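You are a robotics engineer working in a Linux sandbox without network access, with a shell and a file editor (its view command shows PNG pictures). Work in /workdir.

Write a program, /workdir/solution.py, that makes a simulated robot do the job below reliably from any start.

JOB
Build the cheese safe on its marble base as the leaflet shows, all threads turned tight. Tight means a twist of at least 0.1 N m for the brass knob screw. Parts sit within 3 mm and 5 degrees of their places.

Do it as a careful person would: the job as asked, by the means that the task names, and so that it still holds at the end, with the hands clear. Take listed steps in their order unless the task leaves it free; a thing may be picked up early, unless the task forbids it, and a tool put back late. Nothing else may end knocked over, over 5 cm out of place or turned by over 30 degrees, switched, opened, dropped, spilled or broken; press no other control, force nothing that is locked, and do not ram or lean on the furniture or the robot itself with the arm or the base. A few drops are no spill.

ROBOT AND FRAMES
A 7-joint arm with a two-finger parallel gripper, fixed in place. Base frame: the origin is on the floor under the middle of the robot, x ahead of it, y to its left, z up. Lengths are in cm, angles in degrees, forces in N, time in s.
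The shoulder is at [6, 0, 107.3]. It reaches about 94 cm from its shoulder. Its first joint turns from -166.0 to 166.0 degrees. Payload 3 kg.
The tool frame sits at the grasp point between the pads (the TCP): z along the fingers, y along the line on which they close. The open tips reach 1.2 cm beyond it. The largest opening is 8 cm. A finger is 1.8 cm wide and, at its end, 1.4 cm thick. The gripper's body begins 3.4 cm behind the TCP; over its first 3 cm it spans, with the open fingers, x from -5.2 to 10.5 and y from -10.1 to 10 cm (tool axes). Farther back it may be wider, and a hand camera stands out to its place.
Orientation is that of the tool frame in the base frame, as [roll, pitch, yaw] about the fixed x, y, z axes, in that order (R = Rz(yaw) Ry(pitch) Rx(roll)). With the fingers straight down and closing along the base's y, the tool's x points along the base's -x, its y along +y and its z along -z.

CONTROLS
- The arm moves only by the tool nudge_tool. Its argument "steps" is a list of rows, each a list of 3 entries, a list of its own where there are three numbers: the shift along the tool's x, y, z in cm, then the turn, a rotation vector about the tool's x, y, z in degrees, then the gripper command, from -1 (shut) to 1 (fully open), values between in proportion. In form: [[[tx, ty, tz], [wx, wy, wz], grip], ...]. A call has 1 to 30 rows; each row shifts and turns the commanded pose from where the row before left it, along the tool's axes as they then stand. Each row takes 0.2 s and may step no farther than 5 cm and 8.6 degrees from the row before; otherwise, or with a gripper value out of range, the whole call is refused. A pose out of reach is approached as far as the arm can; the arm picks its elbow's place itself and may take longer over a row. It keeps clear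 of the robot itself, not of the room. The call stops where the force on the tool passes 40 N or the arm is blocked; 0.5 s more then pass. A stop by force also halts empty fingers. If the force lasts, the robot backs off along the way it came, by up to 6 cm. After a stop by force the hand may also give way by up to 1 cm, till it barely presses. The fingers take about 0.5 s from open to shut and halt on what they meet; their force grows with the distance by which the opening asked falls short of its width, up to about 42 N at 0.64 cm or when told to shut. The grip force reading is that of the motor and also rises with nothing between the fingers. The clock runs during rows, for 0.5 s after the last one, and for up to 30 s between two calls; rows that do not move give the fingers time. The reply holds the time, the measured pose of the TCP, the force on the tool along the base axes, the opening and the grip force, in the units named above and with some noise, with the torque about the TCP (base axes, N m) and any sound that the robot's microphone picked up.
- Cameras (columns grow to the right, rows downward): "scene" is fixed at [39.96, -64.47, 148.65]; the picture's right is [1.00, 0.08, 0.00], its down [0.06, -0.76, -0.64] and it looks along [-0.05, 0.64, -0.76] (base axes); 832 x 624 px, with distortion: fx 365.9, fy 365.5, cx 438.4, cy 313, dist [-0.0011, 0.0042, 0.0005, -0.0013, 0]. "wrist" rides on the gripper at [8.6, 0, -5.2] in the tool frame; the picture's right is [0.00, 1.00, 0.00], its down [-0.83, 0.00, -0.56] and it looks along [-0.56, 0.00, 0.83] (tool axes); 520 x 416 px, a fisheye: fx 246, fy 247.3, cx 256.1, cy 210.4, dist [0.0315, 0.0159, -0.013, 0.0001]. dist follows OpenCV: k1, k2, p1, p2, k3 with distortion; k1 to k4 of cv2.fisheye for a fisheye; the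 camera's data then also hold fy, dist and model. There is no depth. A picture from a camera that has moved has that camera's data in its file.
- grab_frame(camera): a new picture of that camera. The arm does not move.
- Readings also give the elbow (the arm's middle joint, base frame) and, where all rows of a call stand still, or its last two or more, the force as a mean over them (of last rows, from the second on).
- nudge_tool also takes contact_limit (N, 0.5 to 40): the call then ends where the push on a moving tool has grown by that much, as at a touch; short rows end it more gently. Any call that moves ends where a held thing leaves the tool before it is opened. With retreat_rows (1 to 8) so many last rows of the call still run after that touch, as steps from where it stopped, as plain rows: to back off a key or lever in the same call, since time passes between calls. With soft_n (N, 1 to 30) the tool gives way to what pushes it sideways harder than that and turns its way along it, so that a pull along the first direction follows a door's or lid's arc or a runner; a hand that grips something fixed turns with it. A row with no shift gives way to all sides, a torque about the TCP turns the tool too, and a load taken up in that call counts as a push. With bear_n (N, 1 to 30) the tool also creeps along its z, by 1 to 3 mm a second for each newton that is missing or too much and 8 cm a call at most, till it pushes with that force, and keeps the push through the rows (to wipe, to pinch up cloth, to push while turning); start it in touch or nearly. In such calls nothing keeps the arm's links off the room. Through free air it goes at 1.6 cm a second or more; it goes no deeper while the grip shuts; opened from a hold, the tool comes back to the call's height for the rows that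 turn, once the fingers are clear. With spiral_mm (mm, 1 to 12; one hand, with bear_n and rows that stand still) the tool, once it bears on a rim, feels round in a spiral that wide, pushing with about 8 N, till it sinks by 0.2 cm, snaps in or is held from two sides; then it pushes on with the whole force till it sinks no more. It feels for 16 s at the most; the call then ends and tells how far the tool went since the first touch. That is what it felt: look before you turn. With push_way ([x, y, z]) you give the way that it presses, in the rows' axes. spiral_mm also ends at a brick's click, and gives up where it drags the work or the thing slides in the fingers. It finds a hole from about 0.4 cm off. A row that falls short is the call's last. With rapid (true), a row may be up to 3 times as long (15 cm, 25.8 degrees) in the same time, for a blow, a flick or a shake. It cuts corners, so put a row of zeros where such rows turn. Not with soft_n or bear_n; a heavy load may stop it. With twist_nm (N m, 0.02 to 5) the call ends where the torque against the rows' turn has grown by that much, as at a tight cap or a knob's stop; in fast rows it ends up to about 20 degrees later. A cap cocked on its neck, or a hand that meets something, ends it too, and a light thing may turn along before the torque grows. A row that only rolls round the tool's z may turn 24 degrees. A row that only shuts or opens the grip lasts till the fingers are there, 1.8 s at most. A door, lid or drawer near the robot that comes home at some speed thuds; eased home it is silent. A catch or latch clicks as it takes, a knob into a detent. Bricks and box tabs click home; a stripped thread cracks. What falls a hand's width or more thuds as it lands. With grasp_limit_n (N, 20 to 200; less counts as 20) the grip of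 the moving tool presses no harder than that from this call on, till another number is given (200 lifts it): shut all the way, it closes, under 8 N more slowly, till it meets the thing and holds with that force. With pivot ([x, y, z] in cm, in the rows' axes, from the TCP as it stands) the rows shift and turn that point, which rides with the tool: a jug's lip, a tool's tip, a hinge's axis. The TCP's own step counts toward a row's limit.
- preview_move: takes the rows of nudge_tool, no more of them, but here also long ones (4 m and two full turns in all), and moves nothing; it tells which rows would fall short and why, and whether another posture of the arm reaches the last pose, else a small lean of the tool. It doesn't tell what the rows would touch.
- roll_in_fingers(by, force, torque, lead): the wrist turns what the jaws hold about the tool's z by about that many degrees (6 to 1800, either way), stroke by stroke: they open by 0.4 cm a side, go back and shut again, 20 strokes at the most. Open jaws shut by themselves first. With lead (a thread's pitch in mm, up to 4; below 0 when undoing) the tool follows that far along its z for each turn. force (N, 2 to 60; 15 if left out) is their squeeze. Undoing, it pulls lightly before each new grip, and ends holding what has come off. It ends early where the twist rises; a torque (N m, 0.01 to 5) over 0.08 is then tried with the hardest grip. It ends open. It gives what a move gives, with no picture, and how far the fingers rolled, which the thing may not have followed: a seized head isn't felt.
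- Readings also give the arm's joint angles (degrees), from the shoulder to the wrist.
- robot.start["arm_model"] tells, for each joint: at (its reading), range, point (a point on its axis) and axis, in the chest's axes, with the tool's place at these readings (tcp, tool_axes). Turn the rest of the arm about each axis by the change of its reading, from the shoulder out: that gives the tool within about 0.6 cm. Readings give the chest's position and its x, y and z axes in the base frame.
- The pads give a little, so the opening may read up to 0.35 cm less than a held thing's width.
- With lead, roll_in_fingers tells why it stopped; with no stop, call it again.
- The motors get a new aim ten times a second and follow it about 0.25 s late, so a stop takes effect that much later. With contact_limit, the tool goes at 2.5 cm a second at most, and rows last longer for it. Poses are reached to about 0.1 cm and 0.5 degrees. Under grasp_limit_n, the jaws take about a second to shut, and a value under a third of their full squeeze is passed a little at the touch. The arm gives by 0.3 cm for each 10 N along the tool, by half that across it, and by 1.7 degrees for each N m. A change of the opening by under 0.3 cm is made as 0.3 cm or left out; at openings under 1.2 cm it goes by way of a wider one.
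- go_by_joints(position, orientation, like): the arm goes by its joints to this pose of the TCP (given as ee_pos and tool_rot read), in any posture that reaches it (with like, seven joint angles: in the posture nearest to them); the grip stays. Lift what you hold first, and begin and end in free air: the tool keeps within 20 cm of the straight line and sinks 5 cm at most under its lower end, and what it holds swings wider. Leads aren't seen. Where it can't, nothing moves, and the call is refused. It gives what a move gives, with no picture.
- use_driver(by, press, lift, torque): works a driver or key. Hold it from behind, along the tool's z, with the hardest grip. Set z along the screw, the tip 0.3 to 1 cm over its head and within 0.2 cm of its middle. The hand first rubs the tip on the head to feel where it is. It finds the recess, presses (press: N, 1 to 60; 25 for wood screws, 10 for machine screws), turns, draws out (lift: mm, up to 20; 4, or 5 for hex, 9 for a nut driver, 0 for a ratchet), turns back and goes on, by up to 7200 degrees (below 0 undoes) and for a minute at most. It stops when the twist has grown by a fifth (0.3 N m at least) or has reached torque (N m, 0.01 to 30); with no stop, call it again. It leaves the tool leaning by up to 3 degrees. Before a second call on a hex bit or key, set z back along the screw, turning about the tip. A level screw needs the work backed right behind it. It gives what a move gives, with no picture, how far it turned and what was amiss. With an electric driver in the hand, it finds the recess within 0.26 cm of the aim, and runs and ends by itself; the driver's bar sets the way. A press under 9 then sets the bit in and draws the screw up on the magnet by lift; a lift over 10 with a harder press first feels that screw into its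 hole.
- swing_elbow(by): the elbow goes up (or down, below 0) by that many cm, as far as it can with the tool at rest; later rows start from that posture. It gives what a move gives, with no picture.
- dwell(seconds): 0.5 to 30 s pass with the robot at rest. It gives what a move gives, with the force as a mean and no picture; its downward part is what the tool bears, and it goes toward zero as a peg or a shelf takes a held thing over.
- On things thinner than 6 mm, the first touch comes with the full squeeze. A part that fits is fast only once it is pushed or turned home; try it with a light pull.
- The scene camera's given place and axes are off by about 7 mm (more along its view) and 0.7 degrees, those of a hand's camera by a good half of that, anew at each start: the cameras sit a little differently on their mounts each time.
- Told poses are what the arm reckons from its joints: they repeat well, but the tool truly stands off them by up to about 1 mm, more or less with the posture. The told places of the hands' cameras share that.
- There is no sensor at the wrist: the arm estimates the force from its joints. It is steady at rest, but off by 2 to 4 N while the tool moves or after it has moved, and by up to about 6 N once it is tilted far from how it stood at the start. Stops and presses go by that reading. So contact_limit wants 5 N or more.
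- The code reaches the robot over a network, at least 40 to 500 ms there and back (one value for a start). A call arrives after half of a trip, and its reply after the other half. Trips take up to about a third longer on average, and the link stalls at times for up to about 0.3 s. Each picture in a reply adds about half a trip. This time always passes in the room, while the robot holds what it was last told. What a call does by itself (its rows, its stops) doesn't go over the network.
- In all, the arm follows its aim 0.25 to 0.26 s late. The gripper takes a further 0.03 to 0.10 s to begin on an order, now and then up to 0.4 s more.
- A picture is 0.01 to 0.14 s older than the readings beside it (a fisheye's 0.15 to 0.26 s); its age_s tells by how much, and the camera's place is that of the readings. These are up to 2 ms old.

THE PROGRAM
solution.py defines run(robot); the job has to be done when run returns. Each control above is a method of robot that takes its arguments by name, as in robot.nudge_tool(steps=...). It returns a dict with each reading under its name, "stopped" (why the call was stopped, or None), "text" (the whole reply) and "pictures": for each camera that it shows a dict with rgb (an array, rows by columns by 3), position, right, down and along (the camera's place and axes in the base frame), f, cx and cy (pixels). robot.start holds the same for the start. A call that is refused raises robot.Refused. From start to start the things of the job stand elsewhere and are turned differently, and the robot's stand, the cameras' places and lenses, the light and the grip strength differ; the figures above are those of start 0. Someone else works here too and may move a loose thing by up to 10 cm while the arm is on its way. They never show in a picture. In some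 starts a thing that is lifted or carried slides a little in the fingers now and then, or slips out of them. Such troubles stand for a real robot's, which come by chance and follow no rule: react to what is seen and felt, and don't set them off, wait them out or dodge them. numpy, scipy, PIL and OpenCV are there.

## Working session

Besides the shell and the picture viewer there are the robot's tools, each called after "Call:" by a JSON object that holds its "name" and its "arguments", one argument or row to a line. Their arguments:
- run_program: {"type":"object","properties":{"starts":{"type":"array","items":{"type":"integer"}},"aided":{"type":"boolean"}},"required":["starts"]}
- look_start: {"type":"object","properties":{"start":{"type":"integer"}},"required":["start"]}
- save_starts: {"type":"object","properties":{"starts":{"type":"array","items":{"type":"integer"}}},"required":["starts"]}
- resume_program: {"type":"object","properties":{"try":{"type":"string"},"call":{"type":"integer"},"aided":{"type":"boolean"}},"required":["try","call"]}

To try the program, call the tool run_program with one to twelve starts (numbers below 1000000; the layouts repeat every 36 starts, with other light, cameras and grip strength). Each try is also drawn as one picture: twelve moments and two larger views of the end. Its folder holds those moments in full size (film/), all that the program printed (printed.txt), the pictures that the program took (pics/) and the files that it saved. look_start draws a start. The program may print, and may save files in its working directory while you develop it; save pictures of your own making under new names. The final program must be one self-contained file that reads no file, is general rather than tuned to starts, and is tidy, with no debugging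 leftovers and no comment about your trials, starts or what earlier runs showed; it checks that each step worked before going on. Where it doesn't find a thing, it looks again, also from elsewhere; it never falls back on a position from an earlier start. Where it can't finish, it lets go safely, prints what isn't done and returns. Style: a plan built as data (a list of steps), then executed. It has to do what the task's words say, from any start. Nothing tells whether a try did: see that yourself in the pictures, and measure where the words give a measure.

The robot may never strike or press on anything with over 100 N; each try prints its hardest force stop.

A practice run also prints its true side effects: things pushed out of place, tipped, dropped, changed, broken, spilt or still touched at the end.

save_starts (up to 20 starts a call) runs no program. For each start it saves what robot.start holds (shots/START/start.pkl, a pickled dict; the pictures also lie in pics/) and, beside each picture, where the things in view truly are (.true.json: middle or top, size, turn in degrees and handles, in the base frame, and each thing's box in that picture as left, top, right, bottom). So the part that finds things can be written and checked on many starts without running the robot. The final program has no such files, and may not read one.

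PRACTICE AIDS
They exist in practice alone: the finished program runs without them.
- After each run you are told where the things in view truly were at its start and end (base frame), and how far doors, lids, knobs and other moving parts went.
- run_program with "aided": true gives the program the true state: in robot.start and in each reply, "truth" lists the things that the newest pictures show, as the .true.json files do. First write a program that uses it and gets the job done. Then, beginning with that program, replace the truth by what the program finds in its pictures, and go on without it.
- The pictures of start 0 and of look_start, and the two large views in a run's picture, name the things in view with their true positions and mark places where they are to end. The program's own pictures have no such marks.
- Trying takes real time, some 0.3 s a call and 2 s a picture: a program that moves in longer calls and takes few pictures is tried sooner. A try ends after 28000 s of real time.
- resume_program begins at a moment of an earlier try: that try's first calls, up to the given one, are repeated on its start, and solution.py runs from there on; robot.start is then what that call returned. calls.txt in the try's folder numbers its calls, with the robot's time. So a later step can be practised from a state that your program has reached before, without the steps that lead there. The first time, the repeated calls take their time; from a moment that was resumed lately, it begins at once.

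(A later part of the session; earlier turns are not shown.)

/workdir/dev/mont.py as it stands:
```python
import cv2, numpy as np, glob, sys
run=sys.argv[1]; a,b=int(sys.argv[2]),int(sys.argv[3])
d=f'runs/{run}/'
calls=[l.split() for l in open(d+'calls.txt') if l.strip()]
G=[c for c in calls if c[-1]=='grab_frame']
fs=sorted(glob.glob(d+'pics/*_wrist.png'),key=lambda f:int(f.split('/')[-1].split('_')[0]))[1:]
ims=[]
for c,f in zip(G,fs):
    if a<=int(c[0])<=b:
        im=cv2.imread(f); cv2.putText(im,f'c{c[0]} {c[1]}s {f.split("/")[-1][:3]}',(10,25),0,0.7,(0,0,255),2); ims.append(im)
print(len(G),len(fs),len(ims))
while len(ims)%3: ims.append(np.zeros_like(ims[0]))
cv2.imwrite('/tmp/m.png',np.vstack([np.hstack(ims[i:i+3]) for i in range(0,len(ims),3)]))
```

View /tmp/m.png

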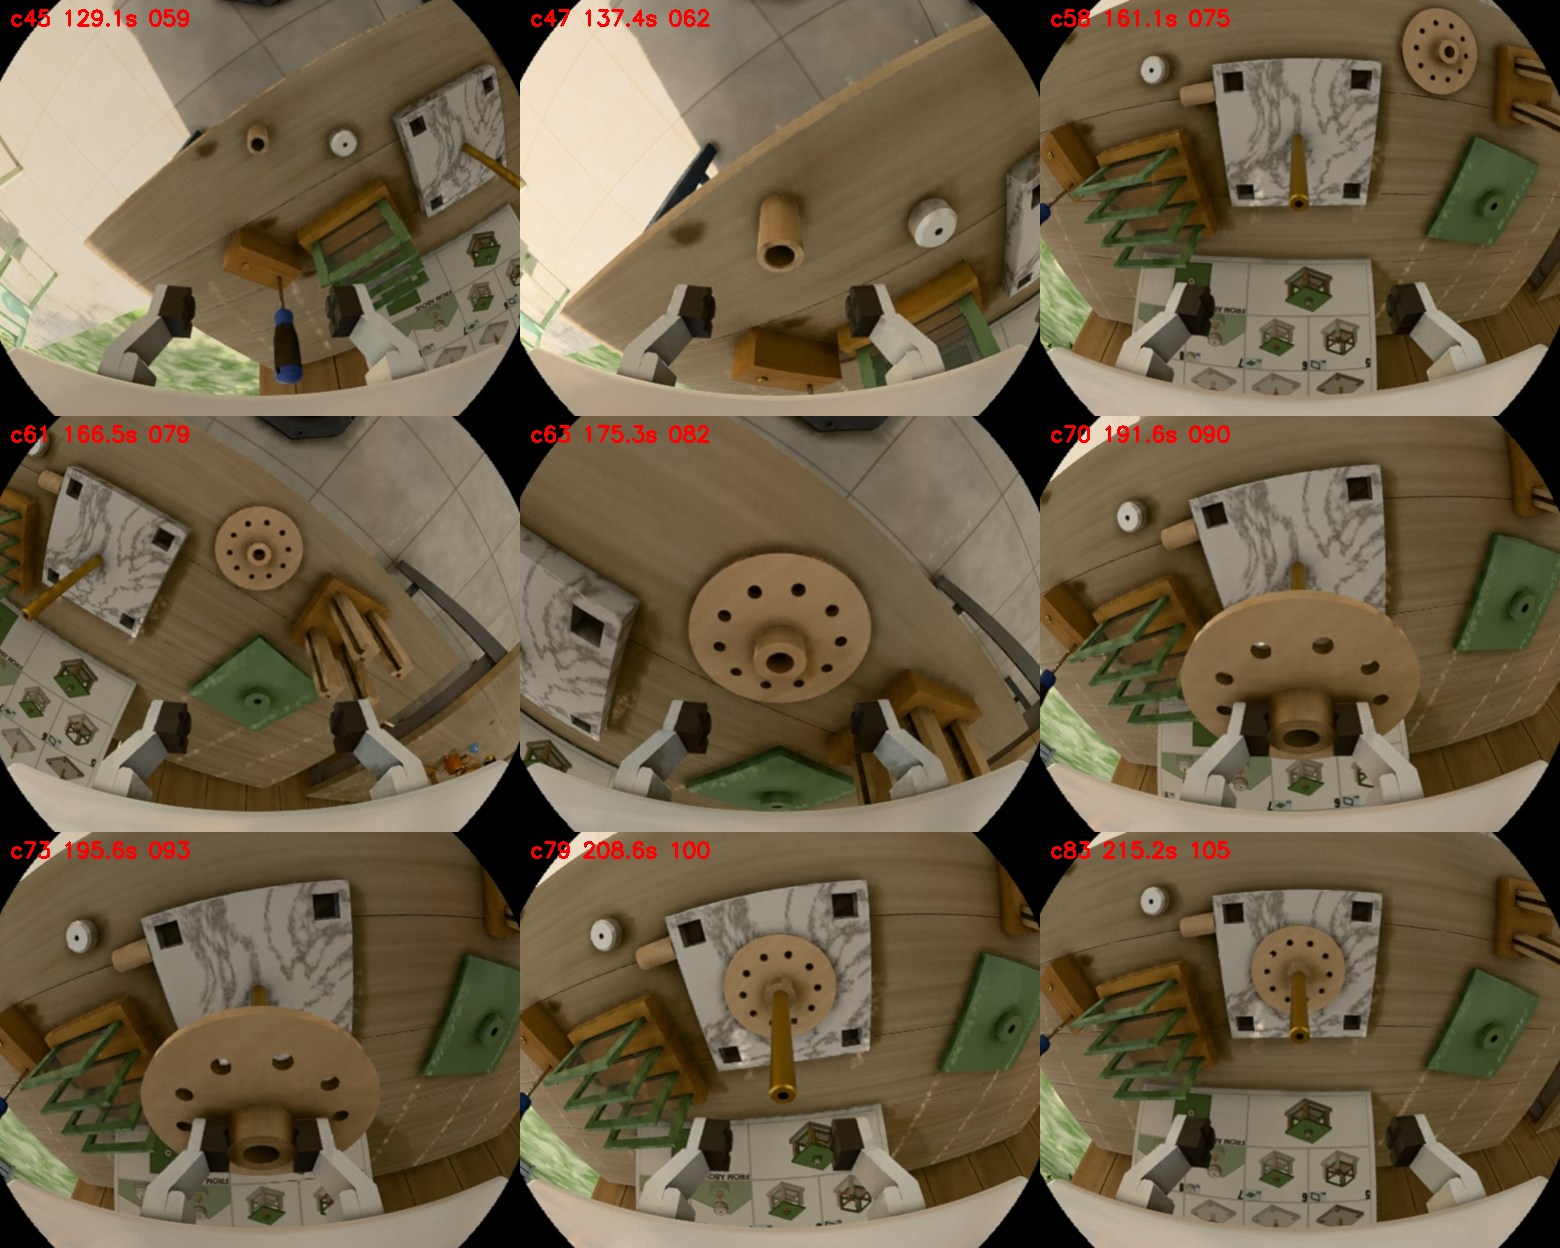

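```bash
cd /workdir && python3 dev/mont.py 076_start91 56 100; sed -n 178,240p src/g_bench.py; awk '/^def fit_pose/,/^class /' src/d_vision.py | head -90; awk '/^class Clues/,/^class [A-Z][a-z]*[^s]:|^def /' src/e_tracing.py | head -90
```

```text
137 137 14
    def outline_of(self, thing):
        """The shape of a thing with all that sits in it."""
        shape = Shape().include(thing.shape, Pose())
        for part in self.load(thing):
            shape.include(part.shape, part.place)
        if thing.kind in LOOSE_HOLDERS:
            shape.rows = thing.shape.rows
        if self.roofed(thing):
            shape.rows = shape.rows[shape.rows[:, 2] > ROOF_SEAT + 1]
            shape.walls = [(z[z > KNOB_SEAT], radius[z > KNOB_SEAT], slope[z > KNOB_SEAT], *rest)
                           for z, radius, slope, *rest in shape.walls]
        return shape

    def blockers(self, thing, tool, near):
        """What may hide a thing near a point from the camera."""
        return [(other.shape, tool @ other.place if other.carrier is self.arm else other.pose)
                for other in self.things if thing not in (other, other.carrier) and not other.lost
                and (other.carrier is self.arm or norm(other.pose.p - near) < 35)]

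    def fit(self, thing, views, spread, pose=None, **options):
        """Fits a thing, with all that sits in it, to the pictures."""
        shape, pose = self.outline_of(thing), pose or thing.pose
        for view in views:
            view.blockers = self.blockers(thing, view.tool, pose.p)
        fit = fit_pose(views, shape, pose, spread, **options)
        dbg_fit(thing.kind, views, shape, pose, fit)
        return fit

    def confirm(self, thing, view, doubt=0.3):
        """Whether a thing that stands on the table is about where it was; its place is refined if so."""
        if thing.fallen:
            view.blockers = self.blockers(thing, view.tool, thing.pose.p)
            fit = fit_fallen([view], thing.kind, thing.pose, doubt=0.15)
            return fit.quality > 0.3 or fit.count < 20 or thing.kind == "screw"     # too small to tell
        spin, least = 0 if thing.kind in SPINLESS else 3 * doubt, 0.72 if thing.kind in LOOSE_HOLDERS else 0.58
        fit = self.fit(thing, [view], (doubt, doubt, 0.04, 0, 0, spin), moves=SLID_ON_TABLE,
                       enough=least + (0.16 if doubt > 0.25 else 0.02))
        if fit.quality < least or fit.count < 20:
            return False
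        thing.pose = Pose.upright([*fit.pose.p[:2], self.table_z], fit.pose.yaw)
        return True

    def fit_lean(self, part, views, least=0.6):
        """Measures how a part leans in its holder; tells whether it was seen there."""
        pivot, spread, leans = LEANS[part.kind]
        fit = self.fit(part, views, spread, frame=part.pose.raised(pivot), moves=leans)
        if fit.quality > least:
            part.pose = fit.pose
        return fit.quality > least

    def mend_grooves(self, post, views):
        """Corrects which way an upright post's grooves are thought to face; tells whether that was needed."""
        for view in views:
            view.blockers = self.blockers(post, view.tool, post.pose.p)
        if post.pose.lean > 90:
            post.pose = turned_about_middle(post.shape, post.pose, UPSIDE_DOWN)
        yaw = turn_by_grooves(views, post.pose)
        dbg("grooves", yaw)
        post.pose = post.pose @ Pose(R=turn(yaw * Z))
        return yaw != 0

    # Finding

def fit_pose(views, shape, pose, spread, frame=None, moves=None, enough=0.88, reaches=(4, 3, 2, 1.5, 1.5)):
    """Refines a shape's pose. The spread says how far it may shift and turn in the given frame.

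    Where that doesn't fit well enough, it starts again from the most promising of the moves.
    """
    frame = frame or pose
    within = frame.inverse() @ pose

    def refine(start):
        origin = start @ within.inverse()
        fit = fit_edges([(view, shape, lambda x, view=view: (origin.varied(x) @ within, view.camera))
                         for view in views], spread, reaches)
        found = origin.varied(fit.x) @ within
        fit.pose = Pose(found.p, turn(turn_of(found.R)))    # or rounding errors would grow from fit to fit
        return fit

    near = refine(pose)
    if moves is None or near.quality >= enough:
        return near
    others = [refine(start) for start in islice(sweep(views, shape, pose, frame, moves), 3)]
    return max([near] + others, key=lambda fit: fit.quality + 0.05 * (fit is near))
class Clues:
    """Where pictures show a part's colours in place of what is known to be there, and something new.

    The scene's first item is the table.
    """

    def __init__(self, views, scene, part):
        self.views, self.kind, self.shape = views, part.kind, FALLEN_SHAPES[part.kind]
        self.scene, self.relief, self.floor = scene, Relief(scene, 0), Relief(scene[:1], 0)
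        self.distances, indices = map(np.array, zip(*(render(view, scene, 0.2) for view in views)))
        self.distances[indices < 0] = 0
        bins = np.array([colour_bins(view, index == 0, part.kind) for view, index in zip(views, indices)])
        signs = np.zeros(bins.shape, np.float32)
        for index in np.unique(indices):
            where = indices == index
            signs[where] = ((part.colours / (part.colours + palette(bins[where], 0.7) + 2e-4)) ** 2)[bins[where]]
        signs = [(sign + novelty(view, distances)) / 2 if view.earlier else sign
                 for view, distances, sign in zip(views, self.distances, signs)]
        self.signs = [(sign + cv2.morphologyEx(sign, cv2.MORPH_CLOSE, np.ones((7, 7)))) / 2 for sign in signs]
        self.size = np.ptp(self.shape.cloud, axis=0)
        points = (np.random.default_rng(0).random((20000, 3)) - 0.5) * (self.size + 2) + self.shape.middle
        depths, gap = self.shape.depths(points), min(0.9, 0.4 * self.size.max())
        self.inside, self.outside = points[depths > 0], points[(depths < -gap / 2) & (depths > -gap)]

    def at(self, points):
        """From 0 to 1, how much the pictures speak for the part being at each point."""
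        total, count = 0, min(1.0, 0.2 * len(self.views))
        for view, distances, signs in zip(self.views, self.distances, self.signs):
            u, v = np.clip(view.project(points) + 0.5, 0, np.array(signs.shape[::-1]) - 1).astype(int).T
            shown = np.linalg.norm(points - view.camera.p, axis=-1) < distances[v, u].T + 0.6
            total, count = total + shown * signs[v, u].T, count + shown
        return total / count

    def cover(self, pose):
        """How well the part would cover the clues, as far as it is not sunk into something."""
        within, without = (self.at(points[points[:, 2] > self.relief.at(points)])
                           for points in (pose(self.inside[:150]), pose(self.outside[:300])))
        return within.mean() - without.mean() if len(within) and len(without) else 0.0

    def spots(self, low, high, count):
        """The likeliest places for the part in a box, among those that are near to something it could rest on."""
        size = self.size
        ticks = [np.arange(a, b, np.clip(size.min() / 2, 0.5, 0.9)) for a, b in zip(low, high)]
        level = np.stack(np.meshgrid(*ticks[:2], [0.0], indexing="ij"), -1)[:, :, 0]
        score = ndimage.uniform_filter(np.stack([np.float32(self.at(level + z * Z)) for z in ticks[2]], -1), 2)
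        best = np.argsort(-score, axis=None)[:20000]
        spots = np.transpose([t[i] for t, i in zip(ticks, np.unravel_index(best, score.shape))])
        spots = spots[spots[:, 2] - self.relief.widened(2).at(spots) < size.max() + 0.3]
        for _ in range(count):
            if len(spots):
                yield spots[0]
                spots = spots[np.linalg.norm((spots - spots[0])[:, :2], axis=1) > 3]

    def settle(self, spot):
        """Breeds resting poses around a spot toward those that cover the clues best.

        Gives the best score, and (pose, whether it is level) for each of the part's landings, for leaning,
        and for being wedged in among things that may have given way.
        """
        shape, size, rng, relief = self.shape, self.size, np.random.default_rng(0), self.relief.widened(-0.25)
        landings = [(R, 0) for R in LANDINGS[self.kind]] + HANGINGS.get(self.kind, []) + [(None, 0), (None, 12)]
        score, found = 0.0, []
        for landing, sunk in landings:
            level = landing is not None
            inside, outside = (points[points[:, 2] > (sunk if level and sunk else -np.inf)][:number]
                               for points, number in ((self.inside, 50), (self.outside, 40)))
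            centre = inside.mean(0)
            R = turn(rng.uniform(0, 360, (200, 1)) * Z) @ landing if level else Rotation.random(1000, rng).as_matrix()
            p = spot - np.einsum("nij,nj->ni", R, rng.choice(inside, len(R)) - centre)
            for scale in np.geomspace(1, 0.12, 14):
                turns = R.transpose(0, 2, 1)
                bodies = (shape.cloud - centre) @ turns + p[:, None]
                over = relief.gap(bodies)
                p[:, 2] -= np.clip(0 if not level else np.inf, over, np.minimum(over + sunk, self.floor.gap(bodies)))
                within, without = (self.at((points - centre) @ turns + p[:, None]) for points in (inside, outside))
                scores = within.mean(1) - 0.7 * without.mean(1)
                best = np.argsort(-scores)[:12 if level else 40]
                pose = Pose(p[best[0]], R[best[0]]) @ Pose(-centre)
                jolts = rng.normal(size=(8 * len(best), 6)) * scale * (1, 1, 1, not level, not level, 1)
                jolts[:len(best)] = 0
                p = np.tile(p[best], (8, 1)) + jolts[:, :3] * (0.15 + 0.04 * size.max())
                R = turn(jolts[:, 3:] * 90 / (3 + size.max())) @ np.tile(R[best], (8, 1, 1))
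            score, found = max(score, scores.max()), found + [(pose, level)]
        return score, found

    def misfit(self, pose):
        """How far the part would hover over what is known, and how much of it would be sunk into that."""
        points = pose(self.shape.cloud)
        if self.kind == "screw":        # its shank may be in a slot
            depths = (self.relief.widened(-0.25).at(points) - points[:, 2])[self.shape.cloud[:, 2] > SHANK]
```

View /tmp/m.png

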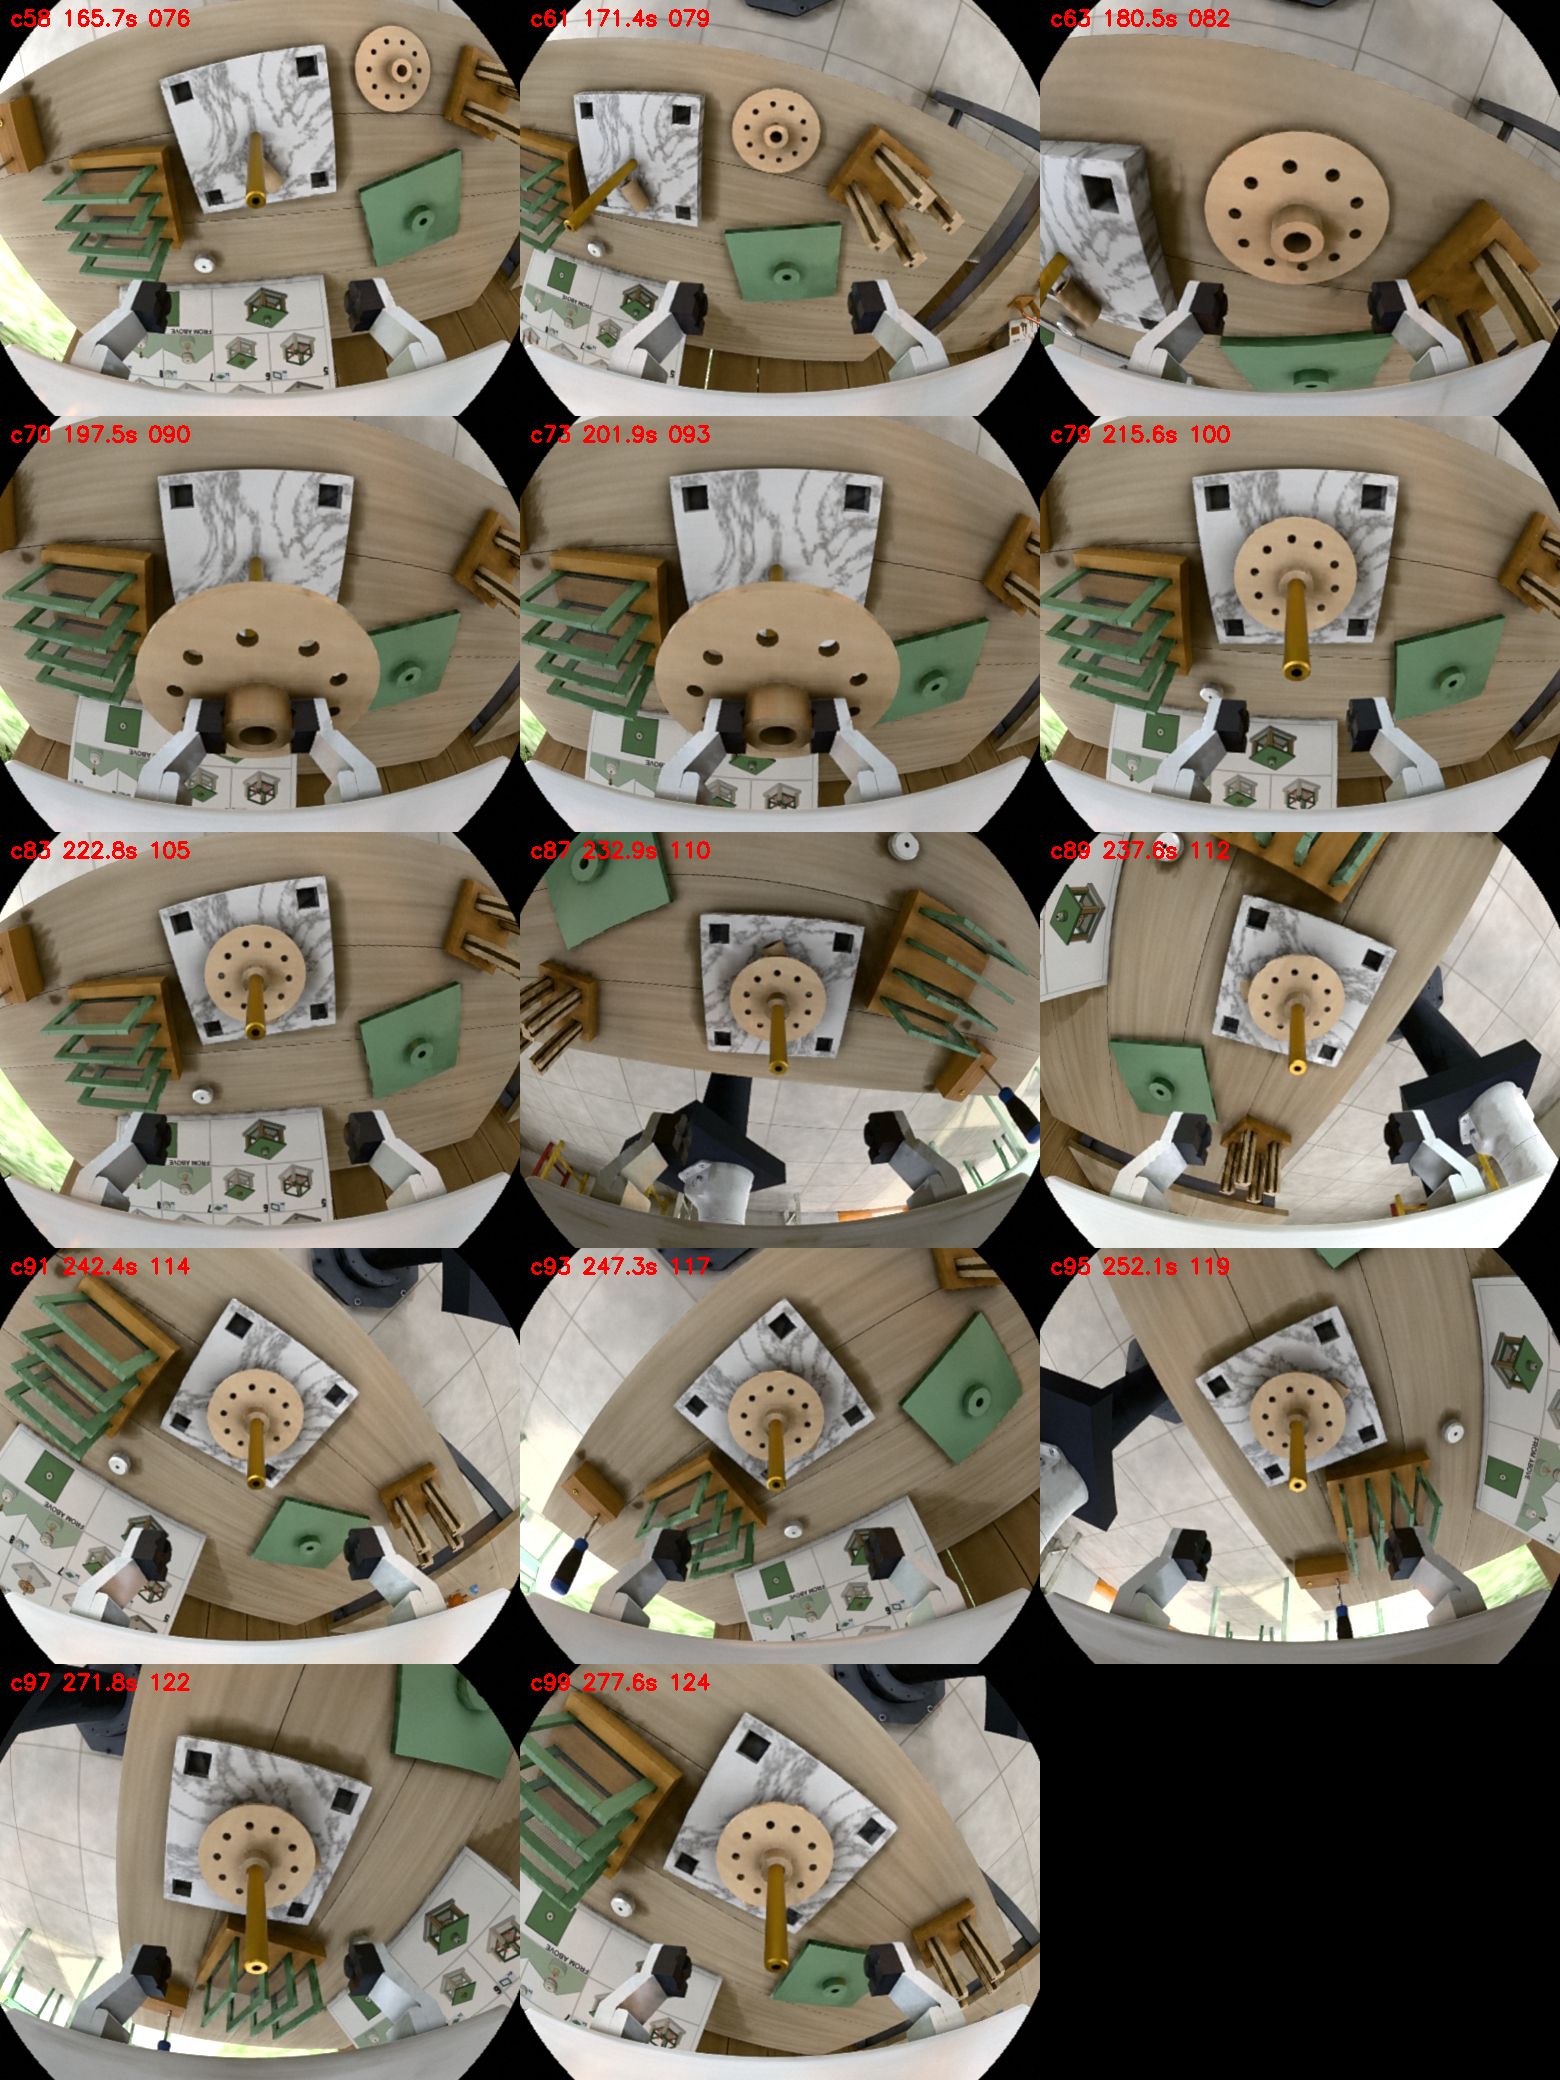

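```bash
cd /workdir && sed -n 21,97p src/g_bench.py; sed -n 306,426p src/g_bench.py | grep -v dbg; awk '/^class View/,/def sight/' src/d_vision.py; awk '/^def colour_bins/,/^class Relief|^def novelty/' src/e_tracing.py | head -60; sed -n 1,60p dev/lib.py
```

```text
class Thing:
    """Something on the table. One that is carried by another, or by the arm, is placed in that frame."""

    def __init__(self, kind, place=None, carrier=None):
        self.kind, self.shape, self.place, self.carrier = kind, SHAPES[kind], place, carrier
        self.lost = False       # its place is unknown
        self.fallen = False     # it may lie anyhow and on anything
        self.hemmed_in = False  # the hand could not get at it
        self.doubted = False    # it may have been moved unseen
        self.misses = 0         # how often in a row the fingers have missed it
        self.colours = None     # how common each colour is on it
        self.home = None        # its seat in the holder that it was taken from
        self.slid = np.zeros(3)     # how far the hand has slid it

    @property
    def pose(self):
        return self.carrier.pose @ self.place if self.carrier else self.place

    @pose.setter
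    def pose(self, pose):
        self.place = self.carrier.pose.inverse() @ pose if self.carrier else pose

    @property
    def ground(self):
        """What stands on the table for it: its holder, or itself."""
        return self.carrier if isinstance(self.carrier, Thing) else self

    def hand_to(self, carrier):
        pose, self.carrier = self.pose, carrier
        self.pose = pose

    def gaps_to(self, other):
        """How far the points of another thing are from this one's footprint."""
        cloud = self.pose.inverse()(other.pose(other.shape.cloud))[:, :2]
        return np.linalg.norm(np.maximum(np.abs(cloud) - self.shape.cloud[:, :2].max(0), 0), axis=1)


class Bench:
    """What is known of the table, and the ways to move over it and to look at it."""

    def __init__(self, arm):
        self.arm, self.things = arm, []
        self.table_z = self.table_tint = self.table = None
        self.memory = {}        # for a part, views of where it could fall

    def all(self, kind):
        return [thing for thing in self.things if thing.kind == kind]

    def one(self, kind):
        return self.all(kind)[0]

    def load(self, carrier):
        return [thing for thing in self.things if thing.carrier is carrier]

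    def roofed(self, thing):
        return any(part.kind == "roof" for part in self.load(thing))

    def standing(self, *exempt):
        """The things whose places are known, but for what the hand holds."""
        return [thing for thing in self.things
                if thing not in exempt and thing.carrier is not self.arm and not thing.lost]

    def surroundings(self, *exempt):
        """All standing things as one shape."""
        shape = Shape()
        for thing in self.standing(*exempt):
            shape.include(thing.shape, thing.pose)
        return shape

    def items(self, *exempt):
        return [(thing.shape, thing.pose) for thing in self.standing(*exempt)]

    def scene(self, *exempt):
        """The table and what stands on it, as (shape, pose)."""
        return [(TABLE, self.table)] + self.items(*exempt)

    def from_edge(self, point):
    def discover(self, kind, chart, **options):
        """Adds a thing, with what it holds, if the chart shows it."""
        thing = Thing(kind, Pose())
        group = [thing] + [Thing(part, Pose(at), thing) for part, at in CONTENTS.get(kind, [])]
        thing.lost = True
        self.things += group
        if not self.find(thing, chart, range(-150, 30, 4) if kind == "leaflet" else None, **options):
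            del self.things[-len(group):]
        return not thing.lost

    def find_again(self, thing):
        """Looks for a thing that is no longer where it was: nearby first, then everywhere."""
        if thing.fallen:
            return self.trace(thing)
        was, facing = thing.pose, azimuth(thing.pose.p)
        yaws = None if thing.kind in SPINLESS else list(was.yaw + np.arange(-45, 46, 5))
        views = [self.look_from(Pose(was.p + 32 * Z + 9 * toward(facing + side), pointing(facing + yaw, -8)), True)
                 for side, yaw in ((120, 0), (0, -20), (-120, 0))]
        if not (self.find(thing, self.chart(views, was.p, 28), yaws) or
                self.find(thing, self.chart(self.survey()), yaws)):
            raise Trouble(f"the {thing.kind} was not found again")
        for other in self.standing():
            other.doubted |= other.carrier is None and thing.gaps_to(other).min() < norm(thing.pose.p - was.p) + 1

    # Tracing a fallen part

    def learn_colours(self, part, views):
        """Notes a part's colours, to know it again. Of beech, only the lit faces differ from the table."""
        scene, bins = self.scene(part) + [(FALLEN_SHAPES[part.kind], part.pose)], []
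        for view in views:
            indices = render(view, scene, -0.08)[1]
            bins.append(colour_bins(view, indices == 0, part.kind)[indices == len(scene) - 1])
        bins = np.sort(np.concatenate(bins))
        if part.kind == "screw":        # it is so small that it blurs into what it lies on
            bins = np.concatenate([faded(bins, share) for share in (1, 1, 0.8, 0.6)])
        part.colours = palette(bins[int(0.7 * len(bins)):] if part.kind in BEECH else bins, 1.5)

    def guesses(self, part, views, low, high, count, hunch=None):
        """How a part may lie in a box, as (colour score, edge fit) for the three likeliest spots and for a hunch."""
        shape, scene, found = FALLEN_SHAPES[part.kind], self.scene(part), []
        clues = Clues(views, scene, part)
        for score, ways in sorted(map(clues.settle, clues.spots(low, high, count)), key=lambda entry: -entry[0]):
            middle = ways[-1][0](shape.middle)
            if len(found) < 4 and all(norm(middle - fit.pose(shape.middle)) > 1.0 for _, fit in found):
                near = sorted(views, key=lambda view: norm(view.camera.p - middle))[:5]
                for view in near:
                    view.blockers = scene[1:]
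                ways += [(hunch, False)] if hunch and not found else []
                fits = [clues.fit_lookalikes(near, *way) for way in ways]
                found.append((score, max(fits, key=clues.merit)))
        twins = [twin.pose(shape.middle) for twin in self.standing(part) if twin.kind == part.kind]
        return [(score, fit) for score, fit in found if all(norm(fit.pose(shape.middle) - p) > 0.5 for p in twins)]

    def views_round(self, point, low=False):
        facing = azimuth(point)
        return [self.look_from(Pose(point - 3 * toward(facing + yaw), pointing(facing + yaw)), low)
                for yaw in ((-65, 45, 155) if low else (195, 120, 45, -30, -105))]

    def examine(self, part, far_views=()):
        """Looks closely at a fallen part from all round, from over its full length; tells whether it is there."""
        shape = FALLEN_SHAPES[part.kind]
        middle, size = part.pose(shape.middle), np.ptp(shape.cloud, axis=0).max()
        over = np.r_[middle[:2], part.pose(shape.cloud)[:, 2].min() + min(size, 13) + 4]
        views = self.views_round(over, low=True) + [view for view in far_views if not view.earlier]
        found = self.guesses(part, views, middle - size / 3 - 1, middle + size / 3 + 1, 2, part.pose)
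        chance = chance_for(part.kind) + 0.07
        merits = [(score + fit.quality - 0.8 if part.kind == "screw" else fit.support(chance), fit)
                  for score, fit in found]
        merit, fit = max(merits, key=by_first, default=(0, None))
        if merit <= 0:
            return False
        part.pose = fit.pose
        if part.kind == "post" and abs(part.pose.R[2, 2]) > 0.96:
            self.mend_grooves(part, views)
        for post in self.load(self.one("stand")):
            if norm(post.pose.p - middle) < 14:
                self.fit_lean(post, views[:3])
        return True

    def memorise(self, part, points):
        """Takes pictures round some points, against which a tiny part will stand out if it falls there."""
        self.arm.grip(OPEN)
        self.memory[part] = [view for point in points for view in self.views_round(point)]
        for view in self.memory[part]:
            view.image[render(view, [(part.shape, part.pose)], 0.4)[1] == 0] = np.nan

    def look_again(self, earlier):
        view = self.look_from(earlier.tool)
        view.earlier = earlier
        return view

    def trace(self, part):
        """Finds a part however it lies: near where it was last known to be, or else anywhere on the table."""
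        self.arm.grip(OPEN)
        fell = np.r_[part.pose.p[:2], self.table_z + 0.3]
        part.carrier, part.place, part.lost, part.fallen = None, Pose(fell), True, True
        views = [self.look_again(view) for view in self.memory.get(part, [])] or self.views_round(fell)
        corners = self.table(TABLE.cloud)[:, :2]

        def merit(score, fit):
            return score + (0 if part in self.memory else fit.quality - 0.005 * norm(fit.pose.p - fell))

        for wide in (False, True):
            low, high = (corners.min(0), corners.max(0)) if wide else (fell[:2] - 22, fell[:2] + 22)
            views += self.survey() if wide and part not in self.memory else []
            found = self.guesses(part, views, [*low, fell[2]], [*high, fell[2] + 19], 9)
            for score, fit in sorted(found, key=lambda entry: -merit(*entry)):
                if norm(fit.pose.p - SHOULDER) < 100 and (score > 0.2 or part not in self.memory):
                    part.place, part.lost = fit.pose, False
                    if self.examine(part, sorted(views, key=lambda view: norm(view.camera.p - fit.pose.p))[:3]):
                        return
                    part.place, part.lost = Pose(fell), True
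        raise Trouble(f"the {part.kind} was not found again")

    # Calibrating

class View:
    """A wrist picture with the tool's pose and the camera's mount on the tool."""

    def __init__(self, picture, tool, opening, mount):
        self.image = cv2.GaussianBlur(picture["rgb"].astype(np.float32), (0, 0), 0.7)
        self.focal = np.array([picture["f"], picture["fy"]])
        self.centre = np.array([picture["cx"], picture["cy"]])
        self.distortion = np.r_[1, picture["dist"]][::-1]
        self.tool, self.hand = tool, hand_shape(opening)
        self.blockers = []              # (shape, pose) of known things that may be in the way
        self.earlier = None             # a view from the same pose
        self.camera = tool @ mount

    def imagined(self, tool, blockers):
        """The same camera on the tool at another pose, to foresee what it would show."""
        view = copy(self)
        view.tool, view.camera, view.blockers = tool, tool @ self.tool.inverse() @ self.camera, blockers
        return view

    def project(self, points, camera=None):
        q = (camera or self.camera).inverse()(points)
        radius = np.hypot(q[..., 0], q[..., 1]) + 1e-12
        angle = np.arctan2(radius, q[..., 2])
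        scale = angle * np.polyval(self.distortion, np.minimum(angle, 1.6) ** 2) / radius
        return q[..., :2] * scale[..., None] * self.focal + self.centre

    def rays(self, uv):
        """The directions in which pixels look."""
        flat, angles = (uv - self.centre) / self.focal, np.linspace(0, 1.6, 200)
        angle = np.interp(np.linalg.norm(flat, axis=1), angles * np.polyval(self.distortion, angles ** 2), angles)
        return np.c_[unit(flat) * np.sin(angle)[:, None], np.cos(angle)] @ self.camera.R.T

    def frames(self, uv):
        """Which pixels lie well inside the picture and its round field."""
        half = np.array(self.image.shape[1::-1]) / 2
        return (np.abs(uv - half) < half - 6).all(-1) & (np.linalg.norm(uv - half, axis=-1) < half[0] - 8)

    def shows(self, points):
        """Which points lie in the picture and are not behind the hand or a blocker."""
        inside = self.frames(self.project(points))
        for shape, pose in [(self.hand, self.tool)] + self.blockers:
            back = pose.inverse()
            inside[inside] = ~shape.hides(back(self.camera.p), back(points[inside]), 0.11)
        return inside

    def sample(self, uv, image=None):
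        uv = np.asarray(uv, np.float32)
        return cv2.remap(self.image if image is None else image, uv[..., 0], uv[..., 1],
                         cv2.INTER_CUBIC, borderMode=cv2.BORDER_REPLICATE)

    def sight(self, shape, pose):
def colour_bins(view, on_table, kind):
    """Each pixel's colour relative to the table's around it, which evens out the light, as suits a kind of part."""
    scale = 70 if kind in ("shelf", "roof") else 20
    colours = tints(cv2.GaussianBlur(view.image, (0, 0), 0.7))
    small, weights = colours[::4, ::4], np.float32(on_table[::4, ::4, None])
    trust = weights
    for _ in range(3):
        sums = np.dstack([small * trust, trust])
        sums = cv2.GaussianBlur(sums, (0, 0), scale / 4) + 0.02 * sums.mean((0, 1))
        table = sums[..., :3] / (sums[..., 3:] + 1e-9)
        trust = weights / (1 + (((small - table) / BIN_SIZE) ** 2).sum(-1, keepdims=True) ** 2)
    colours -= cv2.resize(np.float32(table), colours.shape[1::-1])
    if kind != "screw":     # brass keeps its hue in the dark, else only blue does
        colours[(colours[..., 0] < -1) & (colours[..., 2] < 0.5)] = (-1.5, 0, 0)
    return np.ravel_multi_index(np.moveaxis((colours / BIN_SIZE + BIN_OFFSET).astype(int), -1, 0), BINS, mode="clip")


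def faded(bins, share):
    """The colours that lie a share of the way from the table's to the given ones."""
    offsets = np.transpose(np.unravel_index(bins, BINS)) - BIN_OFFSET
    return np.ravel_multi_index(np.round(BIN_OFFSET + share * offsets).astype(int).T, BINS)


def chance_for(kind):
    """The share of a part's edges that may agree by chance. Those of a panel count only where they are green."""
    return 0.3 if kind == "panel" else 0.45


def palette(bins, spread):
    """How common each colour is among the given ones, with some spread in brightness."""
    counts = np.bincount(bins, minlength=np.prod(BINS)).reshape(BINS) / max(len(bins), 1)
    return ndimage.gaussian_filter(counts.astype(np.float32), (spread, 0.8, 0.8)).ravel()


def render(view, items, margin):
    """For each pixel, the distance to the nearest of the (shape, pose) items and its index; -1 for none."""
    height, width = view.image.shape[:2]
    uv = np.stack(np.meshgrid(np.arange(0.5, width, 2), np.arange(0.5, height, 2)), -1).reshape(-1, 2)
    rays, eye, far = view.rays(uv), view.camera.p, 200.0
    distances, indices = np.where(view.frames(uv), far, 0), np.full(len(uv), -1)
    for index, (shape, pose) in enumerate(items + [(view.hand, view.tool)]):
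        back, offset = pose.inverse(), pose(shape.middle) - eye
        beyond = norm(offset) ** 2 - (norm(np.ptp(shape.cloud, axis=0)) / 2 + margin) ** 2
        near = np.flatnonzero((rays @ offset > np.sqrt(max(beyond, 0))) | (beyond < 0))
        hit = far * shape.entries(back(eye), back(eye + far * rays[near]), margin)
        nearer = hit < distances[near]
        distances[near[nearer]], indices[near[nearer]] = hit[nearer], index
    return [np.kron(a.reshape(height // 2, -1), np.ones((2, 2), a.dtype))
            for a in (distances.astype(np.float32), indices.astype(np.int8))]


def novelty(view, distances):
import glob,pickle,sys
dbg=dbg_guess=dbg_truth=dbg_fit=dbg_reply=dbg_step=lambda *a:None
import os
for _f in sorted(glob.glob('/workdir/'+os.environ.get('SRC','src')+'/*.py')): exec(compile(open(_f).read(),_f,'exec'))
def tool_of(o): return Pose(o['ee_pos'],Rotation.from_euler('xyz',o['tool_rot'],degrees=True).as_matrix())
def save(name,ims,cols=None):
    cols=cols or len(ims); H=max(i.shape[0] for i in ims);W=max(i.shape[1] for i in ims)
    ims=[cv2.copyMakeBorder(np.clip(i,0,255).astype(np.uint8),0,H-i.shape[0],0,W-i.shape[1],0) for i in ims]
    while len(ims)%cols: ims.append(ims[0]*0)
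    cv2.imwrite('/workdir/view/'+name+'.png',np.vstack([np.hstack(ims[i:i+cols]) for i in range(0,len(ims),cols)])[:,:,::-1])
def overlay(v,items,size=500,pad=15,box=None):
    S=[v.sight(s,p) for s,p in items]; uv=np.vstack([s[1] for s in S]+[np.zeros((0,2))])
    if box is None:
        if len(uv)==0: box=(0,0,520)
        else:
            lo,hi=uv.min(0)-pad,uv.max(0)+pad; w=(hi-lo).max(); c=(lo+hi)/2; box=(c[0]-w/2,c[1]-w/2,w)
    k=size/box[2]; M=np.array([[k,0,-box[0]*k],[0,k,-box[1]*k]])
    im=np.clip(cv2.warpAffine(v.image,M,(size,size),flags=cv2.INTER_CUBIC),0,255).astype(np.uint8).copy()
    for _,u,n,c in S:
        if len(u)==0: continue
        d,st=v.match(u,n,c,1.5)
        for p,dd,s in zip(u,d,st):
            q=(M@np.r_[p,1]*16).astype(int); cv2.circle(im,tuple(int(a) for a in q),22,(0,255,255) if abs(dd)<.8 and s>2.5 else (255,0,0),-1,cv2.LINE_AA,4)
    return im
def rect(v,pose,half,res,step=None):
    g=np.arange(-half,half+1e-9,res); P=pose(g[None,:,None]*X-g[:,None,None]*Y)
    im=np.clip(v.sample(v.project(P),v.image),0,255).astype(np.uint8).copy(); n=len(g)
    if step:
        for a in np.arange(-np.floor(half/step)*step,half,step):
            i=int(round((a+half)/res)); ov=im.copy(); cv2.line(ov,(i,0),(i,n),(255,0,0),1); cv2.line(ov,(0,i),(n,i),(255,0,0),1); w=.25 if abs(a)>1e-6 else .6; im=cv2.addWeighted(im,1-w,ov,w,0)
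    return im
np.set_printoptions(suppress=True,precision=3,linewidth=150)
def S(p,s=1,sy=None): return Pose(p,np.diag([s,s if sy is None else sy,1]))
def views_of(run):
    out=[]; p=pickle.load(open('/workdir/shots/0/start.pkl','rb'))['pictures']['wrist']
    for tag,im,tp,tR,w,mp,mR in pickle.load(open(glob.glob(f'/workdir/runs/{run}*/views.pkl')[0],'rb')):
        v=View(dict(p,rgb=im),Pose(tp,tR),w,Pose(mp,mR)); v.tag=tag; out.append(v)
    return out
def label(im,t):
    im=np.clip(im,0,255).astype(np.uint8).copy(); cv2.putText(im,str(t),(4,14),0,.5,(255,0,0),1,cv2.LINE_AA); return im
class Run:
    def __init__(s,name):
        s.dir=glob.glob(f'/workdir/runs/{name}')[0]; s.rec=pickle.load(open(s.dir+'/rec.pkl','rb')); s.pics=sorted(glob.glob(s.dir+'/pics/*_wrist.png'),key=lambda f:int(f.split('/')[-1].split('_')[0]))
    def shape(s,k):
        sh=Shape(); r,sh.walls,sh.solids=s.rec['shapes'][k]; sh.rows=r.astype(float); return sh
    def view(s,i,mount=None):
        m=s.rec['views'][i]; im=cv2.imread(s.pics[len(s.pics)-len(s.rec['views'])+i])[:,:,::-1]
        v=View(dict(rgb=im,f=m['f'][0],fy=m['f'][1],cx=m['c'][0],cy=m['c'][1],dist=m['dist'][::-1][1:]),Pose(*m['tool']),m['width'],mount or Pose(*s.rec['steps'][-1]['mount'])); v.truth=m['truth']; v.index=i; return v
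    def fit(s,n):
        kind,tag,views,k,p0,R0,p1,R1,q=s.rec['fits'][n]; V=[]
        for i,cp,cR,bl in views:
            v=s.view(i); v.camera=Pose(cp,cR); v.blockers=[(s.shape(kk),Pose(p,R)) for kk,p,R in bl]; V.append(v)
        return V,s.shape(k),Pose(p0,R0),Pose(p1,R1)
    def show(s,n,size=450,**k):
        V,sh,_,p=s.fit(n); return label(overlay(V[0],[(sh,p)],size,**k),f"{s.dir[14:]} fit{n} q{s.rec['fits'][n][-1]:.2f}")
class FakeArm:
    pose=aim=Pose([40,30,100],DOWN); width=opening=8.0
def table_of(R,st):
    if isinstance(st['table'][2],tuple): return Pose(*st['table'][2])
    import json,os
```

```bash
cd /workdir; sed -n 60,100p dev/lib.py; grep -n "def dbg_fit" -A16 dev/dbg.py; grep -n "def dbg_step" -A22 dev/dbg.py; grep -n "learn_colours" src/*.py; awk '/^def tints/,/^$/' src/*.py; grep -n "BIN_SIZE\b.*=\|^BEECH" src/*.py; ls -d runs/06[1-9]* runs/07* | tr '\n' ' '
```

```text
    import json,os
    f='/workdir/dev/tables.pkl'; T=pickle.load(open(f,'rb')) if os.path.exists(f) else {}; s=int(R.dir.split('start')[-1])%36
    if s not in T:
        R=Run(sorted(d for d in glob.glob(f'/workdir/runs/02[5-9]_start{s}') if len(glob.glob(d+'/pics/*_wrist.png'))>25)[0].split('/')[-1]); arm=FakeArm(); arm.mount=Pose(*st['mount']); b=Bench(arm); b.table_z,b.table_tint=st['table'][:2]
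        b.find_table(b.chart([R.view(i) for i in range(13)])); T[s]=(b.table.p,b.table.R); pickle.dump(T,open(f,'wb'))
    return Pose(*T[s])
def world(run,name):
    """A Hands object with the world model of a run at a step"""
    R=Run(run); st=[s for s in R.rec['steps'] if s['name'].startswith(name) and ('#' in name or '#' not in s['name'])][-1]; arm=FakeArm(); arm.mount=Pose(*st['mount']); b=Bench(arm); b.table_z,b.table_tint=st['table'][:2]; b.table=table_of(R,st)
    b.things=[Thing(k,Pose(*p)) for k,p,_ in st['things']]
    for t,(_,_,c) in zip(b.things,st['things']): t.carrier=None if c is None else arm if c<0 else b.things[c]
    for t,(l,f,c,h) in zip(b.things,st.get('extra',[])):
        t.lost,t.fallen=l,f; t.home=h and Seat(b.things[h[0]],Pose(*h[1]),h[2],h[3])
        if c: t.colours=np.zeros(np.prod(BINS),np.float32); t.colours[c[0]]=c[1]
    return R,b,Hands(b)
def explain(h,tool,opening,others):
    gaps={}
    for t in h.bench.standing():
        c=clearance(tool,opening,t.pose(t.shape.cloud))
        if c<2: gaps[t.kind]=round(min(c,gaps.get(t.kind,9)),2)
    return 'reach %.2f room %.2f roll %.0f tip %.2f'%(spare_reach(tool),h.bench.table_gap(tool(BODY_CLOUD)),spare_roll(tool),h.tip_gap([tool],opening,others)),{k:float(v) for k,v in gaps.items()}
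def guess_world(run,i):
    """The world model, part and views of a recorded call of guesses()"""
    R=Run(run); st=R.rec['guesses'][i]; arm=FakeArm(); arm.mount=Pose(*st['mount']); b=Bench(arm); b.table_z,b.table_tint=st['table'][:2]; b.table=Pose(*st['table'][2])
    b.things=[Thing(k,Pose(*p)) for k,p,_ in st['things']]
    for t,(_,_,c) in zip(b.things,st['things']): t.carrier=None if c is None else arm if c<0 else b.things[c]
    for t,(l,f,c,h) in zip(b.things,st['extra']):
        t.lost,t.fallen=l,f; t.home=h and Seat(b.things[h[0]],Pose(*h[1]),h[2],h[3])
        if c: t.colours=np.zeros(np.prod(BINS),np.float32); t.colours[c[0]]=c[1]
    V=[R.view(j,arm.mount) for j in st['views']]; part=b.things[st['part']]
    for v,e in zip(V,st.get('earlier',[])):
        if e is not None:
            v.earlier=R.view(e,arm.mount); b.memory[part]=[]; v.earlier.image[render(v.earlier,[(part.shape,part.home.pose())],.4)[1]==0]=np.nan
    return R,b,part,V,st
def crop_at(v,p,half,size=260):
    p=np.array(p,float); uv=v.project(p); w=2*half*246/norm(v.camera.p-p)
    return overlay(v,[],size,box=(uv[0]-w/2,uv[1]-w/2,w))
16:def dbg_fit(kind,views,shape,pose,fit,tag=''):
17-    dbg('   fit',len(_REC['fits']),tag,kind,[v.index for v in views],'q%.2f'%fit.quality,'n%d'%fit.count,np.r_[fit.pose.p-pose.p,turn_of(fit.pose.R@pose.R.T)],'|',fit.pose.p,fit.pose.yaw,_truth(kind,fit.pose,views[-1]))
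18-    _REC['fits'].append((kind,tag,[(v.index,v.camera.p,v.camera.R,[(_key(s),p.p,p.R) for s,p in v.blockers]) for v in views],_key(shape),pose.p,pose.R,fit.pose.p,fit.pose.R,fit.quality))
19-def _key(s):
20-    k=hash((s.rows.round(2).tobytes(),len(s.solids),len(s.walls))); _REC['shapes'].setdefault(k,(s.rows.astype(np.float32),s.walls,s.solids)); return k
21-def _truth(kind,pose,v):
22-    T=[t for t in v.truth if _NAMES.get(t['name'])==kind]
23-    if not T: return ''
24-    mid=pose([0,0,SHAPES[kind].cloud[:,2].max()/2]); t=min(T,key=lambda t:norm(t['centre']-mid))
25-    return f"T {mid-t['centre']} {wrap(pose.yaw-t['yaw']):.0f} tilt {t['tilt']}"
26-def _state(b):
27-    P=lambda p:None if p is None else (p.p,p.R)
28-    return dict(call=_N[0],mount=P(b.arm.mount),told=P(b.arm.told_mount),opening=b.arm.opening,skew=b.arm.skew,table=(b.table_z,b.table_tint,P(b.table)),
29-        things=[(t.kind,P(t.place),-1 if t.carrier is b.arm else b.things.index(t.carrier) if t.carrier else None) for t in b.things],
30-        extra=[(t.lost,t.fallen,None if t.colours is None or not(t.lost or t.fallen or t.carrier is b.arm or t.kind in('driver','screw')) else (np.flatnonzero(t.colours>1e-6).astype(np.int32),t.colours[t.colours>1e-6]),t.home and (b.things.index(t.home.carrier),P(t.home.place),t.home.mouth,t.home.drop)) for t in b.things])
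31-def dbg_guess(b,part,views,low,high,count,hunch):
32-    _REC.setdefault('guesses',[]).append(dict(_state(b),part=b.things.index(part),views=[v.index for v in views],earlier=[v.earlier and v.earlier.index for v in views],box=(np.array(low),np.array(high),count),hunch=hunch and (hunch.p,hunch.R)))
33:def dbg_step(job,name):
34-    dbg('STEP',name,'call',_N[0],'cpu %.0f'%time.process_time()); b=job.bench; P=lambda p:None if p is None else (p.p,p.R)
35-    _REC['steps'].append(dict(_state(b),name=name)); _STEP[0]=name; _JOB[0]=job
36-_STEP=[None]; _JOB=[None]
37-_picture=Arm.picture
38-def _pic(self):
39-    v=_picture(self); v.index=len(_REC['views']); v.truth=_LAST[0].get('truth',[])
40-    _REC['views'].append(dict(call=_N[0],tool=(v.tool.p,v.tool.R),width=self.width,f=v.focal,c=v.centre,dist=v.distortion,truth=v.truth)); dbg('   view',v.index,'call',_N[0]); return v
41-Arm.picture=_pic; _LAST=[None]
42-_SEEN={}
43-def _watch(o):
44-    for t in o.get('truth',[]):
45-        k=_NAMES.get(t['name'],t['name'])
46-        if k in('post','panel'): continue
47-        c=np.array(t['centre']); old=_SEEN.get(k); _SEEN[k]=(c,_N[0])
48-        if old is not None and norm(c-old[0])>1 and abs(c[2]-old[0][2])<.3 and c[2]<(83 if k=='base' else 77): dbg('MOVED',k,old[0],'->',c,'calls',old[1],_N[0])
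49-def dbg_truth(kind):
50-    dbg('TRUTH',kind,[(t['centre'],t['yaw'],t['tilt']) for t in _LAST[0].get('truth',[]) if _NAMES.get(t['name'])==kind and (kind not in('post','panel') or t['tilt']>3 or abs(t['centre'][2]-80.8)>.3 and kind=='post' or kind=='panel' and min(abs(t['centre'][2]-z) for z in (79.7,81.1))>.3)])
51-class _Robot:
52-    def __init__(s,r): s._r=r; s.start=r.start; s.Refused=r.Refused
53-    def __getattr__(s,n):
54-        def call(**k):
55-            if _N[0]>CAP[0]: raise SystemExit('too many calls')
src/g_bench.py:333:    def learn_colours(self, part, views):
src/h_hands.py:590:                        bench.learn_colours(part, views)
def tints(rgb):
    """Brightness, greenness and blueness on a log scale, where light adds a constant to each."""
    red, green, blue = np.moveaxis(np.log(np.maximum(rgb, 0) + 6), -1, 0)
    return np.stack([(red + green + blue) / 3, green - red, blue - green], -1)

src/e_tracing.py:4:BINS, BIN_OFFSET, BIN_SIZE = (32, 56, 80), (22, 24, 44), np.float32([0.12, 0.025, 0.035])
src/e_tracing.py:27:        trust = weights / (1 + (((small - table) / BIN_SIZE) ** 2).sum(-1, keepdims=True) ** 2)
src/e_tracing.py:31:    return np.ravel_multi_index(np.moveaxis((colours / BIN_SIZE + BIN_OFFSET).astype(int), -1, 0), BINS, mode="clip")
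runs/061_start36 runs/061_start37 runs/061_start39 runs/061_start40 runs/061_start43 runs/061_start47 runs/061_start55 runs/061_start65 runs/062_start43 runs/063_start38 runs/063_start41 runs/063_start42 runs/063_start44 runs/063_start45 runs/063_start46 runs/063_start48 runs/063_start49 runs/064_start49 runs/065_start50 runs/065_start51 runs/065_start52 runs/065_start53 runs/065_start54 runs/065_start56 runs/065_start57 runs/065_start58 runs/066_start50 runs/066_start54 runs/066_start59 runs/066_start60 runs/066_start61 runs/066_start62 runs/066_start63 runs/066_start64 runs/067_start46 runs/068_start2 runs/069_start63 runs/069_start66 runs/069_start67 runs/069_start68 runs/069_start69 runs/069_start70 runs/069_start71 runs/069_start72 runs/070_start73 runs/070_start74 runs/070_start75 runs/070_start76 runs/070_start77 runs/070_start78 runs/070_start79 runs/070_start80 runs/071_start78 runs/072_start78 runs/073_start78 runs/074_start104 runs/074_start114 runs/074_start81 runs/074_start82 runs/074_start83 runs/074_start84 runs/074_start85 runs/074_start86 runs/075_start84 runs/076_start87 runs/076_start88 runs/076_start89 runs/076_start90 runs/076_start91 runs/076_start92 runs/076_start93 runs/076_start94 
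```

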